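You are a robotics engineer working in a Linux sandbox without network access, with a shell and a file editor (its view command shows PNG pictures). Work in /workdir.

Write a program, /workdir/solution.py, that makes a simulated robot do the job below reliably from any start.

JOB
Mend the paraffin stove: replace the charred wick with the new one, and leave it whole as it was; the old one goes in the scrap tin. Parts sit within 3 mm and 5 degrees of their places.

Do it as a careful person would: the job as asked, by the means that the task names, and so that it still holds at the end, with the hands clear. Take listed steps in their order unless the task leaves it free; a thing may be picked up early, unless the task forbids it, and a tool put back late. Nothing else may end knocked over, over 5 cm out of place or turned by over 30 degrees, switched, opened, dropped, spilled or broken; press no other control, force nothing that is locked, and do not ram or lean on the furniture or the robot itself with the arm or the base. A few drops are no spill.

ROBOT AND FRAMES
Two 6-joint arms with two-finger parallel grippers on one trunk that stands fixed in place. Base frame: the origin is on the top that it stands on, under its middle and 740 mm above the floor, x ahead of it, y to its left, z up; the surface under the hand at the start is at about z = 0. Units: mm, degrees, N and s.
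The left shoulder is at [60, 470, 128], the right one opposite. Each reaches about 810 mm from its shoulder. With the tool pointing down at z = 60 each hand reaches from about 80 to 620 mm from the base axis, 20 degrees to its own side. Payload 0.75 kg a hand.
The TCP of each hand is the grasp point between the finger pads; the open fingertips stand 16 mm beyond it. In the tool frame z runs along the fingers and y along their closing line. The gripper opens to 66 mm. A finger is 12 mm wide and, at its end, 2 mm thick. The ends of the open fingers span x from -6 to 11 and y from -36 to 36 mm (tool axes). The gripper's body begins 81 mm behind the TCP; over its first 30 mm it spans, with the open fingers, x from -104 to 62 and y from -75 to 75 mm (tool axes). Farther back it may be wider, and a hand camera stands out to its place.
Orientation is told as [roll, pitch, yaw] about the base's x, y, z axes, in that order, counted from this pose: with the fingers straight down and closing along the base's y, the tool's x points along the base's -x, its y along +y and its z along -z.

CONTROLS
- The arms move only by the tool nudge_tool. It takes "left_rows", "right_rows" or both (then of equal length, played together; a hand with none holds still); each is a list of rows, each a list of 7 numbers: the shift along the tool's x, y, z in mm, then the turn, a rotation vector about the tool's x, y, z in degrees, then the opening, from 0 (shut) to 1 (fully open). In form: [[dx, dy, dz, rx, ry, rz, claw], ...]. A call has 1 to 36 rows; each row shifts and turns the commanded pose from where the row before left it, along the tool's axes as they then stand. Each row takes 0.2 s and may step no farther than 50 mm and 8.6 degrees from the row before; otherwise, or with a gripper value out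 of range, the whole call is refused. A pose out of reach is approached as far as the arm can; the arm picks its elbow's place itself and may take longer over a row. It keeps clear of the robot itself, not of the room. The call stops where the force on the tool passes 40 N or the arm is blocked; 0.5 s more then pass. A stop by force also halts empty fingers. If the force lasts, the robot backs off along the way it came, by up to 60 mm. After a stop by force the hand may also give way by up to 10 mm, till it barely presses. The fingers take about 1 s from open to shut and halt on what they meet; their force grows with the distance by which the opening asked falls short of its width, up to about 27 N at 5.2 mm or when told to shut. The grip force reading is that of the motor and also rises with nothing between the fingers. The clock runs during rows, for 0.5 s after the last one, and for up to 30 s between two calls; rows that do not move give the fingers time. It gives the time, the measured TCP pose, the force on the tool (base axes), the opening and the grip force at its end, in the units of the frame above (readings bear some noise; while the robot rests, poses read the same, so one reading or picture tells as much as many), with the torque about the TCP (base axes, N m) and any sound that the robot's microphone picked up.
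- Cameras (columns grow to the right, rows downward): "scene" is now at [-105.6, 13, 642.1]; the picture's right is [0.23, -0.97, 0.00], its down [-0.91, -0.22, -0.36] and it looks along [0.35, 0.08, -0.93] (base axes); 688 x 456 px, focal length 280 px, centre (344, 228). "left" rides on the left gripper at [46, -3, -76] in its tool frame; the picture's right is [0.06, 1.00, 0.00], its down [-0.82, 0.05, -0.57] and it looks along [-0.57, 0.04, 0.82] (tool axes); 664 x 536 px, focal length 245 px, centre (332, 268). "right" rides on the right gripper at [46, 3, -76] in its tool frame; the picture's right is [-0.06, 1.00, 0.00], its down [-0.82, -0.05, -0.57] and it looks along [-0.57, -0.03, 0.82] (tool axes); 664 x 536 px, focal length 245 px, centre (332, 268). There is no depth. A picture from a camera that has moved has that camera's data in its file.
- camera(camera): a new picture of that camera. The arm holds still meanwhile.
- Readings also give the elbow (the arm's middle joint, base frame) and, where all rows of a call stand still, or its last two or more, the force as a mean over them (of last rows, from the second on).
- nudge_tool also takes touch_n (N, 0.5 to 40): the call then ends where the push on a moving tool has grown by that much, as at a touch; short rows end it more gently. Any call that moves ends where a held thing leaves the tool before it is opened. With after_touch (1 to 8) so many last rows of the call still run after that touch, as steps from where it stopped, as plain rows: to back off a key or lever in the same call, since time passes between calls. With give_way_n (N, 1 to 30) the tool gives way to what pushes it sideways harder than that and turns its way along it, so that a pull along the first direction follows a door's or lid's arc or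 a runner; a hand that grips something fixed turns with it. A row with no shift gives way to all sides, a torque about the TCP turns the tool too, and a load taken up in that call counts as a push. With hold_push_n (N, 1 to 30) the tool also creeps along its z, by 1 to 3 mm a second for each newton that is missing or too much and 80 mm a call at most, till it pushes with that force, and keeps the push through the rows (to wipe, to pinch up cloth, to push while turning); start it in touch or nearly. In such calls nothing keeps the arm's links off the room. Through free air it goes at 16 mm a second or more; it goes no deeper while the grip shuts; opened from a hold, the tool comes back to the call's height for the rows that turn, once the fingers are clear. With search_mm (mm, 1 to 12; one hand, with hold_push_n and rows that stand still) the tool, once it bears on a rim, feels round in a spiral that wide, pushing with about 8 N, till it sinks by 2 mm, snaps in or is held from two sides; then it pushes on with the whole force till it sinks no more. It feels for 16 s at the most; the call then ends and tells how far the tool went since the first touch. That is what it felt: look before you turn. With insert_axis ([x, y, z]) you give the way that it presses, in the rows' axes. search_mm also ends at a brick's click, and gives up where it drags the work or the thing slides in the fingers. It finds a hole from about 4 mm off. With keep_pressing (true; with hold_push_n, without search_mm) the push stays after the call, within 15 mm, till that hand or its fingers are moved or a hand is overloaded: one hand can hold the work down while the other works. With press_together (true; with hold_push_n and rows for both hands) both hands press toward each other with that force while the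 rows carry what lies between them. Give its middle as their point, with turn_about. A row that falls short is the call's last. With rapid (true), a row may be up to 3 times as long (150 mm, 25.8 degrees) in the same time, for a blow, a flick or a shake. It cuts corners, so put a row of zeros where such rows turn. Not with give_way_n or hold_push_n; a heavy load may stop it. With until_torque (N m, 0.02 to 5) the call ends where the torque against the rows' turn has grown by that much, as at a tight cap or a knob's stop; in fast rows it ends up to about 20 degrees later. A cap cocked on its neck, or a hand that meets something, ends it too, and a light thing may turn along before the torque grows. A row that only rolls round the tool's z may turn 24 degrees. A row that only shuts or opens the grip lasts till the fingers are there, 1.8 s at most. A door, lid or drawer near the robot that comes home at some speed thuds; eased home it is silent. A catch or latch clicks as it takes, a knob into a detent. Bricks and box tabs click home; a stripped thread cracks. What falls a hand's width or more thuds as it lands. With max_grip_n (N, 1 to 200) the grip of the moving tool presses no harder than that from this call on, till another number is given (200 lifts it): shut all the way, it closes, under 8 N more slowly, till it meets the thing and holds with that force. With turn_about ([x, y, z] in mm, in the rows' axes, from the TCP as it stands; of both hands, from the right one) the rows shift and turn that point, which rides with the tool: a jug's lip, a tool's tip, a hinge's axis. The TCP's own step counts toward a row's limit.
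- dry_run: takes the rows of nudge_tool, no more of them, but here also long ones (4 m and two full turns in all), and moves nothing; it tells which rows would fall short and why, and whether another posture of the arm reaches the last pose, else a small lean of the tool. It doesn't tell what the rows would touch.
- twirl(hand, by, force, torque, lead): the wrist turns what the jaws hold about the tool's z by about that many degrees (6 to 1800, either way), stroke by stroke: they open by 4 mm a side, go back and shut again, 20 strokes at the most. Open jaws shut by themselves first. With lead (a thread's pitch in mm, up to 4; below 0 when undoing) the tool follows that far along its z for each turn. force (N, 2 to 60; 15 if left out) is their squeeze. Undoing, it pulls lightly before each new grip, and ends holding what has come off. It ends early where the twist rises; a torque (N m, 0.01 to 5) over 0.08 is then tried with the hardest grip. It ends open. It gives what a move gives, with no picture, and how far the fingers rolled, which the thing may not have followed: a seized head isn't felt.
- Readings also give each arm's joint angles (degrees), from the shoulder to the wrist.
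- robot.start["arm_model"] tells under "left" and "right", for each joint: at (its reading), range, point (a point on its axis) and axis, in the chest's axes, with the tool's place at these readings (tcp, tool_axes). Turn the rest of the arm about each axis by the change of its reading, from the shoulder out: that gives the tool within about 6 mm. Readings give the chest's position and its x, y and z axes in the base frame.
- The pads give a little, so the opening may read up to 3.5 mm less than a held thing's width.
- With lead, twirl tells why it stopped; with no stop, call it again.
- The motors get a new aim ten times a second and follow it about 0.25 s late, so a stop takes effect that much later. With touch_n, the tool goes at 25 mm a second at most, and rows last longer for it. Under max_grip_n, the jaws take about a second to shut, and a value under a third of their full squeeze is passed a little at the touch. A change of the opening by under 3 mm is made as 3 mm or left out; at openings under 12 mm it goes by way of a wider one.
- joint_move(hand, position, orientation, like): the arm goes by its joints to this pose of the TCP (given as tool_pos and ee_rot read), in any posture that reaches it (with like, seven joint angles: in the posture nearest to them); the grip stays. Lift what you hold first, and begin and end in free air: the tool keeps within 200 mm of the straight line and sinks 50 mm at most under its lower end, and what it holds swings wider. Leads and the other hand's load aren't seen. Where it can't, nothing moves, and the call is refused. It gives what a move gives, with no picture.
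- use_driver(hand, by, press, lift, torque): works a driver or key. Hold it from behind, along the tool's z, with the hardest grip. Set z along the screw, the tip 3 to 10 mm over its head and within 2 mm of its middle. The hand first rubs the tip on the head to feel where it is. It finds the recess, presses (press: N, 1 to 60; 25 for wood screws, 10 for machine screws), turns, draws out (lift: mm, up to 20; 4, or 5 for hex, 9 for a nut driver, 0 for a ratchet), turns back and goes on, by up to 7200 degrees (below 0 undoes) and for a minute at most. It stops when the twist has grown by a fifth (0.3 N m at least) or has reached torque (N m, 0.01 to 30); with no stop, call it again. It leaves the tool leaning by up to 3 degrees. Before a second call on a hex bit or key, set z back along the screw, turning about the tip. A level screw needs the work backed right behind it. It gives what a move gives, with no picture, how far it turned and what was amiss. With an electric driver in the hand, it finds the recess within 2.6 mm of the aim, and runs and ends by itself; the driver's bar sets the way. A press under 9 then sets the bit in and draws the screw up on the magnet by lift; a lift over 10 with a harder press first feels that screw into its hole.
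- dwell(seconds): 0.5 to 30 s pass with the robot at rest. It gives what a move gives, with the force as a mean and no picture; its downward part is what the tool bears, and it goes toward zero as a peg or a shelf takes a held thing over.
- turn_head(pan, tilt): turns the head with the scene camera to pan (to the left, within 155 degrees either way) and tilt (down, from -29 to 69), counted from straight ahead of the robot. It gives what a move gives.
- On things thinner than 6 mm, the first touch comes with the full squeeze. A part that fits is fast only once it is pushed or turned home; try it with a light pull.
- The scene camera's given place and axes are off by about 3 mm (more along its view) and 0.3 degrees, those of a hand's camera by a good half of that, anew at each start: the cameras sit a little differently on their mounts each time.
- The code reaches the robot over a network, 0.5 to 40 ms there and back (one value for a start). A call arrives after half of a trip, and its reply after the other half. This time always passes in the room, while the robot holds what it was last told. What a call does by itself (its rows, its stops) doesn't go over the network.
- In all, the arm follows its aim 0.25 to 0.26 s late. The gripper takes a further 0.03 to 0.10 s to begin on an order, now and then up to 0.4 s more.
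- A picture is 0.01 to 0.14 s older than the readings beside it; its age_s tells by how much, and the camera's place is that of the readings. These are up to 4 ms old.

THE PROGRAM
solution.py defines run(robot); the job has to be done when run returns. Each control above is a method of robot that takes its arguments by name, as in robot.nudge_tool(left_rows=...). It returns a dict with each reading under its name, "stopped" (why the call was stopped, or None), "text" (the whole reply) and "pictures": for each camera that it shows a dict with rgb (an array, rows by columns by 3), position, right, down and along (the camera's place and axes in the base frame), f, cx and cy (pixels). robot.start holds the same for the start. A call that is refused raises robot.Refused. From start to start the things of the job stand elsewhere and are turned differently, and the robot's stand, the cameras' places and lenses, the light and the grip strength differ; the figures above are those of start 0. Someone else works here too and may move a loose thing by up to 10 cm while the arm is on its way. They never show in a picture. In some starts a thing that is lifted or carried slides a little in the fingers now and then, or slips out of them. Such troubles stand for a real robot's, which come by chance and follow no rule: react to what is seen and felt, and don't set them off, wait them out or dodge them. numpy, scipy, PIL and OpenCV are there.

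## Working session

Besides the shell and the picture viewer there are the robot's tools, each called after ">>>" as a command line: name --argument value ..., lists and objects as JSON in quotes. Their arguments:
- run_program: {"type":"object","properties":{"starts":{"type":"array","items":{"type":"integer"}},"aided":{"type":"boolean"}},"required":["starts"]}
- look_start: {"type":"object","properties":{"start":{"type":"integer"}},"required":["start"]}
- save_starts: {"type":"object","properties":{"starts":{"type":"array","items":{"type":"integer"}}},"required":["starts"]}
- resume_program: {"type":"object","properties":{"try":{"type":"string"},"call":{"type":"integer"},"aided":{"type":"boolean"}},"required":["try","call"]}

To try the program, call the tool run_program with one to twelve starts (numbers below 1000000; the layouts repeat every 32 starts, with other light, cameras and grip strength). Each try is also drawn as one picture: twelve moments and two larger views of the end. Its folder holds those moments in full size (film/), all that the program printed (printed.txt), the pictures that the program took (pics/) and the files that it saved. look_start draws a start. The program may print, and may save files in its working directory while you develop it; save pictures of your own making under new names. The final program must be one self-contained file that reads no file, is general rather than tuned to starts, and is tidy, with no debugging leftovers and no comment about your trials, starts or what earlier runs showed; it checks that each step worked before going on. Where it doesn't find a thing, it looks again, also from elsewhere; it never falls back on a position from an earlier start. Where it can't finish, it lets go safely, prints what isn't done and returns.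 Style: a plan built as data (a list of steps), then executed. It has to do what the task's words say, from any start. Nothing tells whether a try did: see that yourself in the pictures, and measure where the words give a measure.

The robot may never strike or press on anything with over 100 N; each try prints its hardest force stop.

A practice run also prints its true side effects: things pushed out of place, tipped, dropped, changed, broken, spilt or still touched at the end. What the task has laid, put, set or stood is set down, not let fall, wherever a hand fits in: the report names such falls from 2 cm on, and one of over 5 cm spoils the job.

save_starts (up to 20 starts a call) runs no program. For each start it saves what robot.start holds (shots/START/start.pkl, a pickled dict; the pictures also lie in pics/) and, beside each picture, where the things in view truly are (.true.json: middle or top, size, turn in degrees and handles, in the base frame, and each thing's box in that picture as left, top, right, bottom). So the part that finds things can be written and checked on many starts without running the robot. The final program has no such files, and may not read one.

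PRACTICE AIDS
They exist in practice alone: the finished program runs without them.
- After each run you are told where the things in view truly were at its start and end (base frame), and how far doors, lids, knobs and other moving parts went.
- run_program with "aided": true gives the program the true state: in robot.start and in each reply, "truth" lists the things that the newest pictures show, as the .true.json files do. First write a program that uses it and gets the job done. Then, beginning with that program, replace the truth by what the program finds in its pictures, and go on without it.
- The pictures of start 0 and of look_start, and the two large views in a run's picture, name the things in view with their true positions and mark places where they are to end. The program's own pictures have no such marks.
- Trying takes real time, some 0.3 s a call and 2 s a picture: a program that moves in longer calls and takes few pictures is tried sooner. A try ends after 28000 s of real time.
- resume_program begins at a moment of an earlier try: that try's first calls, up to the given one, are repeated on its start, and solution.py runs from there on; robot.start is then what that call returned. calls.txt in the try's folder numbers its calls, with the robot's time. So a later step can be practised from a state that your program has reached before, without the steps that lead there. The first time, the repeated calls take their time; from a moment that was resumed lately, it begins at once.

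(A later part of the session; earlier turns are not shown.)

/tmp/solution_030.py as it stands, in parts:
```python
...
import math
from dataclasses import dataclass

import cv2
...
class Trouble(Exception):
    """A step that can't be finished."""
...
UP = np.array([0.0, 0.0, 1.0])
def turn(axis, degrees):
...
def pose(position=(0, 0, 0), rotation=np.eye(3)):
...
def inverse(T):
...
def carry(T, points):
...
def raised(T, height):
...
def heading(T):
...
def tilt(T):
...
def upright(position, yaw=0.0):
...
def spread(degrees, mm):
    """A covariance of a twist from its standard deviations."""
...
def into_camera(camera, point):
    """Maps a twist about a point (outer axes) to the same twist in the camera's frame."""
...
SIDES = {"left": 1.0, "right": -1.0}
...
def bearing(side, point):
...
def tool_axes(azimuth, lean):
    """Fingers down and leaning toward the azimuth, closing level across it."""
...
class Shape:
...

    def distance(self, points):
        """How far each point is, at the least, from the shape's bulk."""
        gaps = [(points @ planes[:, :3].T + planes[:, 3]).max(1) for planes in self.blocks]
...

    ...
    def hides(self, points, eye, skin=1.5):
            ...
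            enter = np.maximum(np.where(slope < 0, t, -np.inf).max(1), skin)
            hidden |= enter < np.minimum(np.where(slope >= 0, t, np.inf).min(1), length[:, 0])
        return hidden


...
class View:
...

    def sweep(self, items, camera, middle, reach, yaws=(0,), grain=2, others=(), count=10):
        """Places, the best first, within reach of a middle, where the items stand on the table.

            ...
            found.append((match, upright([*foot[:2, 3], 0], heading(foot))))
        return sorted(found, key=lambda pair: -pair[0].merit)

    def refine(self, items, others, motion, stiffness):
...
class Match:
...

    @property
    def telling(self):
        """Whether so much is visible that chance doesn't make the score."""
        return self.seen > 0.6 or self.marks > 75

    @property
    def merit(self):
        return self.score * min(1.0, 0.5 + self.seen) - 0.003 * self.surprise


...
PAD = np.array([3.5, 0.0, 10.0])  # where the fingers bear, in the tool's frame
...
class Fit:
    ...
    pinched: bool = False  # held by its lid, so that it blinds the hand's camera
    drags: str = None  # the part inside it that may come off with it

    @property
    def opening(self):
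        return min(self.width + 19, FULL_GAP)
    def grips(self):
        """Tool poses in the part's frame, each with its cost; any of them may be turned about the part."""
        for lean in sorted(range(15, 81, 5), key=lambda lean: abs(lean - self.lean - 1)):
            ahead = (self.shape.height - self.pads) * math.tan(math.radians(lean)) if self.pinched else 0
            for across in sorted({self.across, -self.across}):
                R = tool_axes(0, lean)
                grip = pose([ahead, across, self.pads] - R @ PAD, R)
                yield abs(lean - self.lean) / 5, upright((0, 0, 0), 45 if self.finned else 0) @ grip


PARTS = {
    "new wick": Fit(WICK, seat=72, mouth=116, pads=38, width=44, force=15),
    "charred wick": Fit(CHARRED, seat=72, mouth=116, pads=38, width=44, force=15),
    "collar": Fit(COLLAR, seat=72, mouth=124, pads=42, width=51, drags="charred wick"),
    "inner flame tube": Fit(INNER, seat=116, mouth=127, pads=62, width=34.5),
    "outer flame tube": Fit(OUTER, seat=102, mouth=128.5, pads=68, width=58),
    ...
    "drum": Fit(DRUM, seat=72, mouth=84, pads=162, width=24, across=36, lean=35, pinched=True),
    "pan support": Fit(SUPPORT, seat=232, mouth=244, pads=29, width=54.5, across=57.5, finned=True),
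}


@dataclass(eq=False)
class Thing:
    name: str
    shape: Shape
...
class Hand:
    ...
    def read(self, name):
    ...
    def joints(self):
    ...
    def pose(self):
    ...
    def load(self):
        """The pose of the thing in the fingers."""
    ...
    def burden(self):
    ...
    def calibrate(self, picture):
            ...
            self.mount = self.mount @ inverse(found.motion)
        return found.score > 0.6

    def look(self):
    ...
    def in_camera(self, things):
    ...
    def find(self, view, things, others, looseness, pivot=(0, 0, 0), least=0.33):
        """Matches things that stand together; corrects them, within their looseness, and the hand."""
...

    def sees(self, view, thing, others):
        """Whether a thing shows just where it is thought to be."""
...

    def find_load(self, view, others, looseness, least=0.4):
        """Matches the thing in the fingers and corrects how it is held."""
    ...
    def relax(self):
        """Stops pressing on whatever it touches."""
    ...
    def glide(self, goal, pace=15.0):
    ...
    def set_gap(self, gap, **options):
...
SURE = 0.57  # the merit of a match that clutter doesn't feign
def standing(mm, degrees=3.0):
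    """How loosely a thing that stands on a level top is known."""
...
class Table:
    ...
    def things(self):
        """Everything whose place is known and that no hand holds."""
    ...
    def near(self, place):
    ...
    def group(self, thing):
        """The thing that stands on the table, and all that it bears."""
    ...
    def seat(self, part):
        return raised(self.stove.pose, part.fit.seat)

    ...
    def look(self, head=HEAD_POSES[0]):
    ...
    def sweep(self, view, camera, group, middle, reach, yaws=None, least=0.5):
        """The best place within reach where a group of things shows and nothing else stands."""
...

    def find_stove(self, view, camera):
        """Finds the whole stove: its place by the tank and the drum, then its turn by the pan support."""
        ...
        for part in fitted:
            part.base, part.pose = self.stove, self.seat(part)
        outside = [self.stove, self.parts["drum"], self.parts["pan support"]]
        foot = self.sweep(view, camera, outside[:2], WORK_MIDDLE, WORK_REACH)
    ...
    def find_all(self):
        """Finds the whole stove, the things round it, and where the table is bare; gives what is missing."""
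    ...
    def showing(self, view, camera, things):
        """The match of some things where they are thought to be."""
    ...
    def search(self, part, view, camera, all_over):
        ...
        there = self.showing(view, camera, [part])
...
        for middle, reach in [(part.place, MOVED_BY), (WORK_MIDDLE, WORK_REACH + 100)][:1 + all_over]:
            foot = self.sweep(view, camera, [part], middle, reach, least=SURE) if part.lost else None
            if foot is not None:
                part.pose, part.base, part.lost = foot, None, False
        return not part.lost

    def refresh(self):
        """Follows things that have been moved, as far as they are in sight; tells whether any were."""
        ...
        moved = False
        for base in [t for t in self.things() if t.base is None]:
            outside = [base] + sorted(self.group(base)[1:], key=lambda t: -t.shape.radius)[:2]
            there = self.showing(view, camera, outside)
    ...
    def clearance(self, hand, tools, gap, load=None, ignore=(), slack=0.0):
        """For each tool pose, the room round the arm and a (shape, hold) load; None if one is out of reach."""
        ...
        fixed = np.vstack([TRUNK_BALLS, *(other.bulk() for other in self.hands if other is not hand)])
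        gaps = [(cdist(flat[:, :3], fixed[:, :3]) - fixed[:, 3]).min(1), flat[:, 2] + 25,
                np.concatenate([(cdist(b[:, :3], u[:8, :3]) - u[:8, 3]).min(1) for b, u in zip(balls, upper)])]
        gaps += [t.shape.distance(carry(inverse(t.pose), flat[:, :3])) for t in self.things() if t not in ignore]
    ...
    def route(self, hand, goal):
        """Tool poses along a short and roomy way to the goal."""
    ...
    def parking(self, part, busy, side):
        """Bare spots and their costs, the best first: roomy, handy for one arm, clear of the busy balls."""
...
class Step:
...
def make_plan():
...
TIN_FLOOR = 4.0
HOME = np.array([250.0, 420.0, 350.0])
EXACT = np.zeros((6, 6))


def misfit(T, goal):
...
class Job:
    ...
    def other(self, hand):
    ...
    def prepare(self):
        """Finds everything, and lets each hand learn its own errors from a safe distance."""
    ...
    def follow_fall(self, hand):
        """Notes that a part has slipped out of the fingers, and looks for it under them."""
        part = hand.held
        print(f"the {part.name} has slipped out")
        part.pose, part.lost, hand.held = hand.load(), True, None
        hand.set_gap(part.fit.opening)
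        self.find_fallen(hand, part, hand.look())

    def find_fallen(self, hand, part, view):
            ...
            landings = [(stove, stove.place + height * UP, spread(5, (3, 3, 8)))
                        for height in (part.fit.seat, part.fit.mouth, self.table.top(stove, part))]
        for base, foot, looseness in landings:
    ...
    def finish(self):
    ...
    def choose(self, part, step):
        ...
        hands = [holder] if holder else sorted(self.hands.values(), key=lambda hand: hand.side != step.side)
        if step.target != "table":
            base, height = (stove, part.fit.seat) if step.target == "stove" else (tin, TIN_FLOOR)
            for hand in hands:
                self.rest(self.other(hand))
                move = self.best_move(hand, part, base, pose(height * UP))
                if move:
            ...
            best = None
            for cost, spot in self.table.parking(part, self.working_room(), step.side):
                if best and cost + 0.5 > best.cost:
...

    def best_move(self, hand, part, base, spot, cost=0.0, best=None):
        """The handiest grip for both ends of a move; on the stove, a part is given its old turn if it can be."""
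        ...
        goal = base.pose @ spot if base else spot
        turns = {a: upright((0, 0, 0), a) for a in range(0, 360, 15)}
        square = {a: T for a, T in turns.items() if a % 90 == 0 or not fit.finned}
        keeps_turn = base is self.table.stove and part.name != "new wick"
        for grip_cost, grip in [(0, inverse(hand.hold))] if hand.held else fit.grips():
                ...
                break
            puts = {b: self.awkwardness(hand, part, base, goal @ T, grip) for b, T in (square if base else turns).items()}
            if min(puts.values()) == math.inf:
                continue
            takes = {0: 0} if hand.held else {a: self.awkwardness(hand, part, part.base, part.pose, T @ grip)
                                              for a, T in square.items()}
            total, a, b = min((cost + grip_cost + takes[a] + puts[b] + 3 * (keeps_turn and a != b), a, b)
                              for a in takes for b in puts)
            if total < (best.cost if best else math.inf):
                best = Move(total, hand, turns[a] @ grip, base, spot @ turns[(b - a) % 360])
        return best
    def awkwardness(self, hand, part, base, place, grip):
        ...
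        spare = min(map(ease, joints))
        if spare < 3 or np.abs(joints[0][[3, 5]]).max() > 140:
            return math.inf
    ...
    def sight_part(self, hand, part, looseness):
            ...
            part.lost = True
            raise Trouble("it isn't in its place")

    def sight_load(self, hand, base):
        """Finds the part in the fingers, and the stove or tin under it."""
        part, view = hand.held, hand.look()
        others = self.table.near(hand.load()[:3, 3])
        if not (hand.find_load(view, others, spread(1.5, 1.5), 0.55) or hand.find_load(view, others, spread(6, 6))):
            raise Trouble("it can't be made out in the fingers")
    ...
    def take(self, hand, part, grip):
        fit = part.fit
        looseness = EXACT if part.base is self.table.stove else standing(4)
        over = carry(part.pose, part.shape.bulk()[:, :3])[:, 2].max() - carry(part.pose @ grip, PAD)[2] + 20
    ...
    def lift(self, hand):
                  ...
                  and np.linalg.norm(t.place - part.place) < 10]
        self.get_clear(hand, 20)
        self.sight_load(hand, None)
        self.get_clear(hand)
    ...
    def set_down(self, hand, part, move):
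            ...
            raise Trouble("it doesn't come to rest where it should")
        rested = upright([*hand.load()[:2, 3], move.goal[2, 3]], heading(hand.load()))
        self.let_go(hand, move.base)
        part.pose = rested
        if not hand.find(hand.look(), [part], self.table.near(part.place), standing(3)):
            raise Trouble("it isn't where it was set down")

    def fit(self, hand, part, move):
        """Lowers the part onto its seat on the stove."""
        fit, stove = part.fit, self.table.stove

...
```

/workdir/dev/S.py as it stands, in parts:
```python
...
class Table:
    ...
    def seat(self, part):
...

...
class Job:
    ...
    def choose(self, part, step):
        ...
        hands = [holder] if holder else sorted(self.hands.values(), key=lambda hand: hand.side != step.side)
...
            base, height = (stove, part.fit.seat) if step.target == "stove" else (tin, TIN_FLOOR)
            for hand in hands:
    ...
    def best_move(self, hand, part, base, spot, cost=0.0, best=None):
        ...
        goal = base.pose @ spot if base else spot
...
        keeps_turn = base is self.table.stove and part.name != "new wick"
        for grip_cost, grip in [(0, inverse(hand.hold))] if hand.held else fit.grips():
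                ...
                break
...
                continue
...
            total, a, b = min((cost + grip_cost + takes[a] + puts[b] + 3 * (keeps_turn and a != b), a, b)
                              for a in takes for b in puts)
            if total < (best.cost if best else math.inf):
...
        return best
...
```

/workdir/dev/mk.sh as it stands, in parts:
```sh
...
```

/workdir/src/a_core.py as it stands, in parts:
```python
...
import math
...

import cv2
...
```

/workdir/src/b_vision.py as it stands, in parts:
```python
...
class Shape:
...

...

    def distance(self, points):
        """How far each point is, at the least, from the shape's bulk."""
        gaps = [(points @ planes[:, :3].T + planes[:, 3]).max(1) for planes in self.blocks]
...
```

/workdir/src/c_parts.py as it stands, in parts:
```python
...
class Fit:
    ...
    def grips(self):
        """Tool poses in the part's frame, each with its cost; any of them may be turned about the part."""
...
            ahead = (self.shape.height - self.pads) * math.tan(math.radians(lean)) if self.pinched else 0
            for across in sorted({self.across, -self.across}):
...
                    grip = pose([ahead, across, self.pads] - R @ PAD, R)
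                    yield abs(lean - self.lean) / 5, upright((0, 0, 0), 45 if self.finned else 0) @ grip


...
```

View /workdir/pics/a.png

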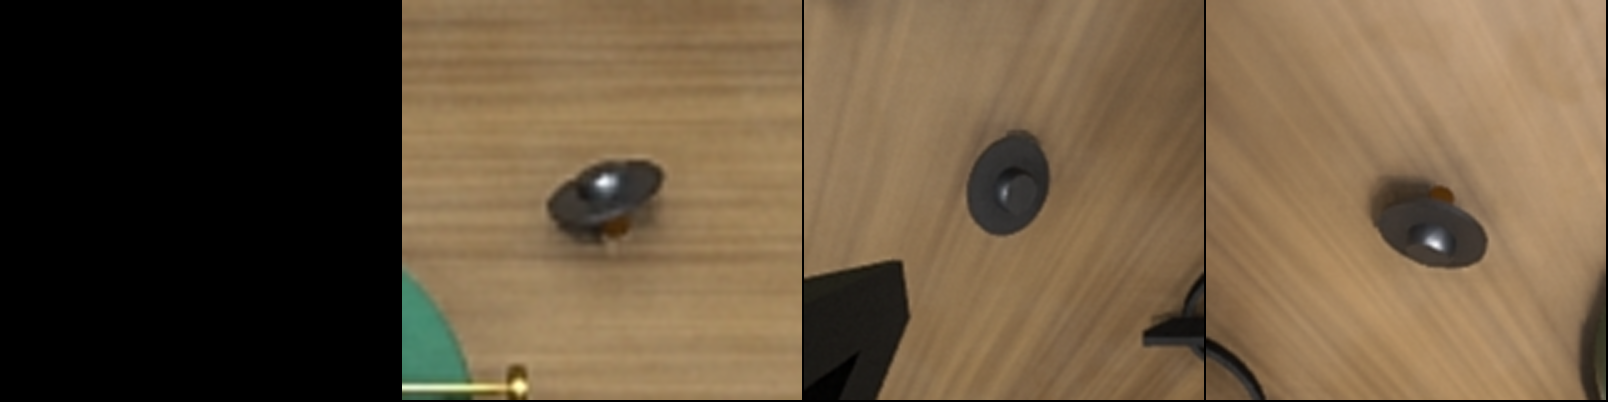

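```bash
cd /workdir && cp -r src /tmp/src_030 && cat src/*.py > /tmp/solution_030.py && python3 - <<'E'
def sub(path, old, new):
    s=open(path).read(); assert s.count(old)==1,(path,old,s.count(old)); open(path,'w').write(s.replace(old,new))
A,V,P,H,T,J=['src/'+n+'.py' for n in ('a_core','b_vision','c_parts','d_hand','e_table','f_job')]
sub(A,'from dataclasses import dataclass\n','from dataclasses import dataclass, replace\n')
sub(V,'''    def distance(self, points):
''','''    def tipped(self, degrees):
        """Its pose when it touches a level top at this tilt, with its middle over the origin."""
        R, (r, z) = turn("y", degrees), self.corners.T
        return pose([-R[0, 2] * self.height / 2, 0, (r * R[0, 2] - z * R[2, 2]).max()], R)

    def distance(self, points):
''')
sub(P,'''    drags: str = None  # the part inside it that may come off with it
''','''    drags: str = None  # the part inside it that may come off with it
    lies: float = 0.0  # its tilt on the table
    released: float = 0.0  # the tilt at which it is set down, from which it drops onto its foot
''')
sub(P,'''        for lean in sorted(range(15, 81, 5), key=lambda lean: abs(lean - self.lean - 1)):
            ahead = (self.shape.height - self.pads) * math.tan(math.radians(lean)) if self.pinched else 0
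            for across in sorted({self.across, -self.across}):
                R = tool_axes(0, lean)
                grip = pose([ahead, across, self.pads] - R @ PAD, R)
                yield abs(lean - self.lean) / 5, upright((0, 0, 0), 45 if self.finned else 0) @ grip
''','''        for lean in sorted(self.lean + np.arange(-15, 46, 5), key=lambda lean: abs(lean - self.lean - 1)):
            ahead = (self.shape.height - self.pads) * math.tan(math.radians(lean)) if self.pinched else 0
            for across in sorted({self.across, -self.across}):
                for roll in (0, 180) if self.lies else (0,):
                    R = tool_axes(0, lean) @ turn("z", roll)
                    grip = pose([ahead, across, self.pads] - R @ PAD, R)
                    yield abs(lean - self.lean) / 5, upright((0, 0, 0), 45 if self.finned else 0) @ grip
''')
sub(P,'''finned=True),
}
''','''finned=True),
}

# How the parts that can be stood up again are held once they have fallen over.
TOPPLED = {name: replace(fit, lies=90, lean=50) for name, fit in PARTS.items() if not fit.across}
TOPPLED["flame spreader"] = replace(PARTS["flame spreader"], lies=137, released=45, lean=90, pads=10.5, width=55)
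''')
sub(P,'''    @property
    def fit(self):
        return PARTS[self.name]
''','''    @property
    def toppled(self):
        return self.name in TOPPLED and tilt(self.pose) > 60

    @property
    def fit(self):
        return (TOPPLED if self.toppled else PARTS)[self.name]
''')
sub(T,"            part.base, part.pose = self.stove, self.seat(part)\n","            part.base, part.pose = self.stove, self.seat(part)\n")
sub(T,"return raised(self.stove.pose, part.fit.seat)","return raised(self.stove.pose, PARTS[part.name].seat)")
sub(T,'''.min(1), flat[:, 2] + 25,
''','''.min(1),
                flat[:, 2] + np.where(flat[:, 3] < 20, 25, -8),  # loads and fingertips may come down to the table
''')
sub(J,'''        if step.target != "table":
            base, height''','''        if step.target != "table" and not part.toppled:
            base, height''')
sub(J,'''        turns = {a: upright((0, 0, 0), a) for a in range(0, 360, 15)}
''','''        turns, tipped = {a: upright((0, 0, 0), a) for a in range(0, 360, 15)}, part.shape.tipped(fit.released)
''')
sub(J,'''            puts = {b: self.awkwardness(hand, part, base, goal @ T, grip) for b, T in (square if base else turns).items()}
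            if min(puts.values()) == math.inf:
                continue
            takes = {0: 0} if hand.held else {a: self.awkwardness(hand, part, part.base, part.pose, T @ grip)
                                              for a, T in square.items()}
''','''            takes = {0: 0} if hand.held else {a: self.awkwardness(hand, part, part.base, part.pose, turns[a] @ grip)
                                              for a in ([0] if part.toppled else square)}
            if min(takes.values()) == math.inf:
                continue
            puts = {b: self.awkwardness(hand, part, base, goal @ turns[b] @ tipped, grip)
                    for b in (square if base else turns)}
''')
sub(J,'''        square = {a: T for a, T in turns.items() if a % 90 == 0 or not fit.finned}
''','''        square = [a for a in turns if a % 90 == 0 or not fit.finned]
''')
sub(J,"spot @ turns[(b - a) % 360])","spot @ turns[(b - a) % 360] @ tipped)")
E
bash dev/mk.sh dev/x0.py; cat > dev/t21.py <<'E'
"""which toppled poses can be righted?"""
from R import *
import time
class Rb:
    class Refused(Exception): pass
    def __init__(s,st): s.start=st
    def turn_head(s,**k): return s.start
    def camera(s,camera): return s.start
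rng=np.random.default_rng(int(sys.argv[1]))
for n in sys.argv[2:]:
    st=pickle.load(open(f'/workdir/shots/{n}/start.pkl','rb')); j=Job(Rb(st)); j.table.find_all(); t=j.table
    for h in j.hands.values():
        place=HOME*[1,SIDES[h.side],1]; T=pose(place,tool_axes(bearing(h.side,place),25)); h.reading=lambda T=T:T
    t.parts['drum'].lost=t.parts['pan support'].lost=True
    for name in ('flame spreader','inner flame tube','outer flame tube','new wick'):
        p=t.parts[name]; keep=p.pose,p.base; res=[]
        for k in range(8):
            while True:
                q=np.r_[rng.uniform(130,480),rng.uniform(-300,130),0]
                if all(o.shape.distance(carry(inverse(o.pose),q[None]+5*UP))[0]>50 for o in t.things() if o is not p): break
            yaw=rng.uniform(0,360); p.base=None; p.pose=upright(q,yaw)@p.shape.tipped(TOPPLED[name].lies); t0=time.time()
            try:
                m=j.choose(p,Step(name,'stove','right'))
                h=m.hand; s=f"{h.side[0]}{m.cost:.0f} L{180-tilt(m.grip):.0f}{'f' if m.grip[1,1]<0 else ''}"
                rd=h.reading; T=raised(p.pose@m.grip,50); h.reading=lambda:T; h.held,h.hold=p,inverse(m.grip)
                try: t.route(h,raised(m.goal,30)@m.grip)
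                except Trouble: s+=' NOWAY'
                h.reading=rd; h.held=None
                try: t.route(h,raised(p.pose@m.grip,60))
                except Trouble: s+=' NOAPP'
                res.append(s+f' {time.time()-t0:.0f}s')
            except Trouble: res.append(f'NONE{q[:2].round()}/{yaw:.0f} {time.time()-t0:.0f}s')
        p.pose,p.base=keep; print(n,name,' | '.join(res),flush=True)
E
cd dev; (timeout 550 python3 t21.py 1 0 1 > /tmp/a 2>&1 & timeout 550 python3 t21.py 2 7 3 > /tmp/b 2>&1; wait); cat /tmp/a /tmp/b
```

```text
0 flame spreader r12 L85f 50s | r11 L100 26s | r14 L90f 37s | r10 L85f 46s | NONE[ 177. -127.]/73 10s | r10 L85f 44s | r10 L85f 38s | NONE[469. -78.]/42 2s
0 inner flame tube NONE[348.  34.]/221 10s | r11 L55f 33s | NONE[ 291. -273.]/231 21s | l6 L50f 24s | r6 L50f 30s | r6 L50f 31s | l7 L50 20s | r8 L65 7s
0 outer flame tube NONE[429.  70.]/316 3s | r5 L50 9s | r4 L50f 15s | l12 L75 NOAPP 8s | r6 L50f 27s | r6 L60 17s | r4 L50f 14s | l5 L50 8s
7 flame spreader r12 L95 40s | r12 L100 12s | r10 L85f 40s | NONE[ 364. -118.]/228 21s | NONE[469.  -6.]/141 8s | r10 L85f 44s | NONE[368.  65.]/232 13s | NONE[338.  71.]/158 6s
7 inner flame tube r6 L50f 27s | r9 L65 21s | r17 L80 7s | r6 L50f 33s | NONE[393. -53.]/222 19s | l8 L50f 17s | r13 L75 6s | r6 L50f 29s
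7 outer flame tube r12 L75 15s | r6 L55 8s | r5 L55 8s | r7 L50 13s | r19 L85 23s | NONE[342. 116.]/16 15s | r4 L50f 13s | r5 L50 8s
```

```bash
cd /workdir/dev && cat > t22.py <<'E'
from R import *
class Rb:
    class Refused(Exception): pass
    def __init__(s,st): s.start=st
    def turn_head(s,**k): return s.start
    def camera(s,camera): return s.start
st=pickle.load(open(f'/workdir/shots/0/start.pkl','rb')); j=Job(Rb(st)); j.table.find_all(); t=j.table
for h in j.hands.values():
    place=HOME*[1,SIDES[h.side],1]; T=pose(place,tool_axes(bearing(h.side,place),25)); h.reading=lambda T=T:T
for x in t.things(): x.lost=True
h=j.hands['right']
for name in sys.argv[1:]:
  p=t.parts[name]; p.base=None
  for dist in (330,440,550):
    q=shoulder('right')*[1,1,0]+turn('z',45)@[dist,0,0]; row=[]
    for rel in range(0,360,30):
        p.pose=upright(q,45+rel)@p.shape.tipped(TOPPLED[name].lies)
        m=j.best_move(h,p,None,pose(shoulder('right')*[1,1,0]+turn('z',45)@[470,0,0]))
        row.append(f"{rel}:{m.cost:.0f}/{180-tilt(m.grip):.0f}{'f' if m.grip[1,1]<0 else ''}" if m else f'{rel}:-')
    print(name[:7],dist,*row,flush=True)
E
(timeout 550 python3 t22.py "flame spreader" "collar" > /tmp/a 2>&1 & timeout 550 python3 t22.py "inner flame tube" "new wick" > /tmp/b 2>&1; wait); cat /tmp/a /tmp/b
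```

```text
flame s 330 0:9/95 30:10/95 60:10/95 90:10/95 120:11/95 150:11/95 180:- 210:11/95 240:11/95 270:10/95 300:10/95 330:10/95
flame s 440 0:12/105 30:11/105 60:10/85f 90:10/85f 120:10/85f 150:10/85f 180:- 210:10/85f 240:10/85f 270:10/85f 300:10/85f 330:11/105
flame s 550 0:- 30:- 60:- 90:11/85f 120:9/85f 150:10/85f 180:- 210:10/85f 240:9/85f 270:11/85f 300:- 330:-
collar 330 0:3/50 30:4/50 60:4/50 90:4/50 120:5/50 150:5/50 180:- 210:5/50 240:5/50 270:4/50 300:4/50 330:4/50
collar 440 0:7/60 30:6/60 60:4/50 90:4/50 120:5/50 150:5/50 180:- 210:5/50 240:5/50 270:4/50 300:4/50 330:6/60
collar 550 0:- 30:- 60:- 90:5/55 120:5/50 150:5/45f 180:- 210:5/45f 240:5/50 270:5/55 300:- 330:-
inner f 330 0:5/50 30:6/50 60:6/50 90:6/50f 120:6/50f 150:6/50f 180:- 210:6/50f 240:6/50f 270:6/50f 300:6/50 330:6/50
inner f 440 0:7/65 30:8/60 60:6/50f 90:6/50f 120:6/50f 150:6/50f 180:- 210:6/50f 240:6/50f 270:6/50f 300:6/50f 330:8/60
inner f 550 0:- 30:- 60:- 90:6/50f 120:5/50f 150:5/50f 180:8/55f 210:5/50f 240:5/50f 270:6/50f 300:- 330:-
new wic 330 0:5/50 30:5/50 60:5/50 90:6/50 120:6/50 150:6/50 180:- 210:6/50 240:6/50 270:6/50 300:5/50 330:5/50
new wic 440 0:7/60 30:6/60 60:6/50 90:6/50 120:6/50 150:7/50 180:- 210:7/50 240:6/50 270:6/50 300:6/50 330:6/60
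new wic 550 0:- 30:- 60:- 90:7/55 120:6/50 150:7/50 180:- 210:7/50 240:6/50 270:7/55 300:- 330:-
```

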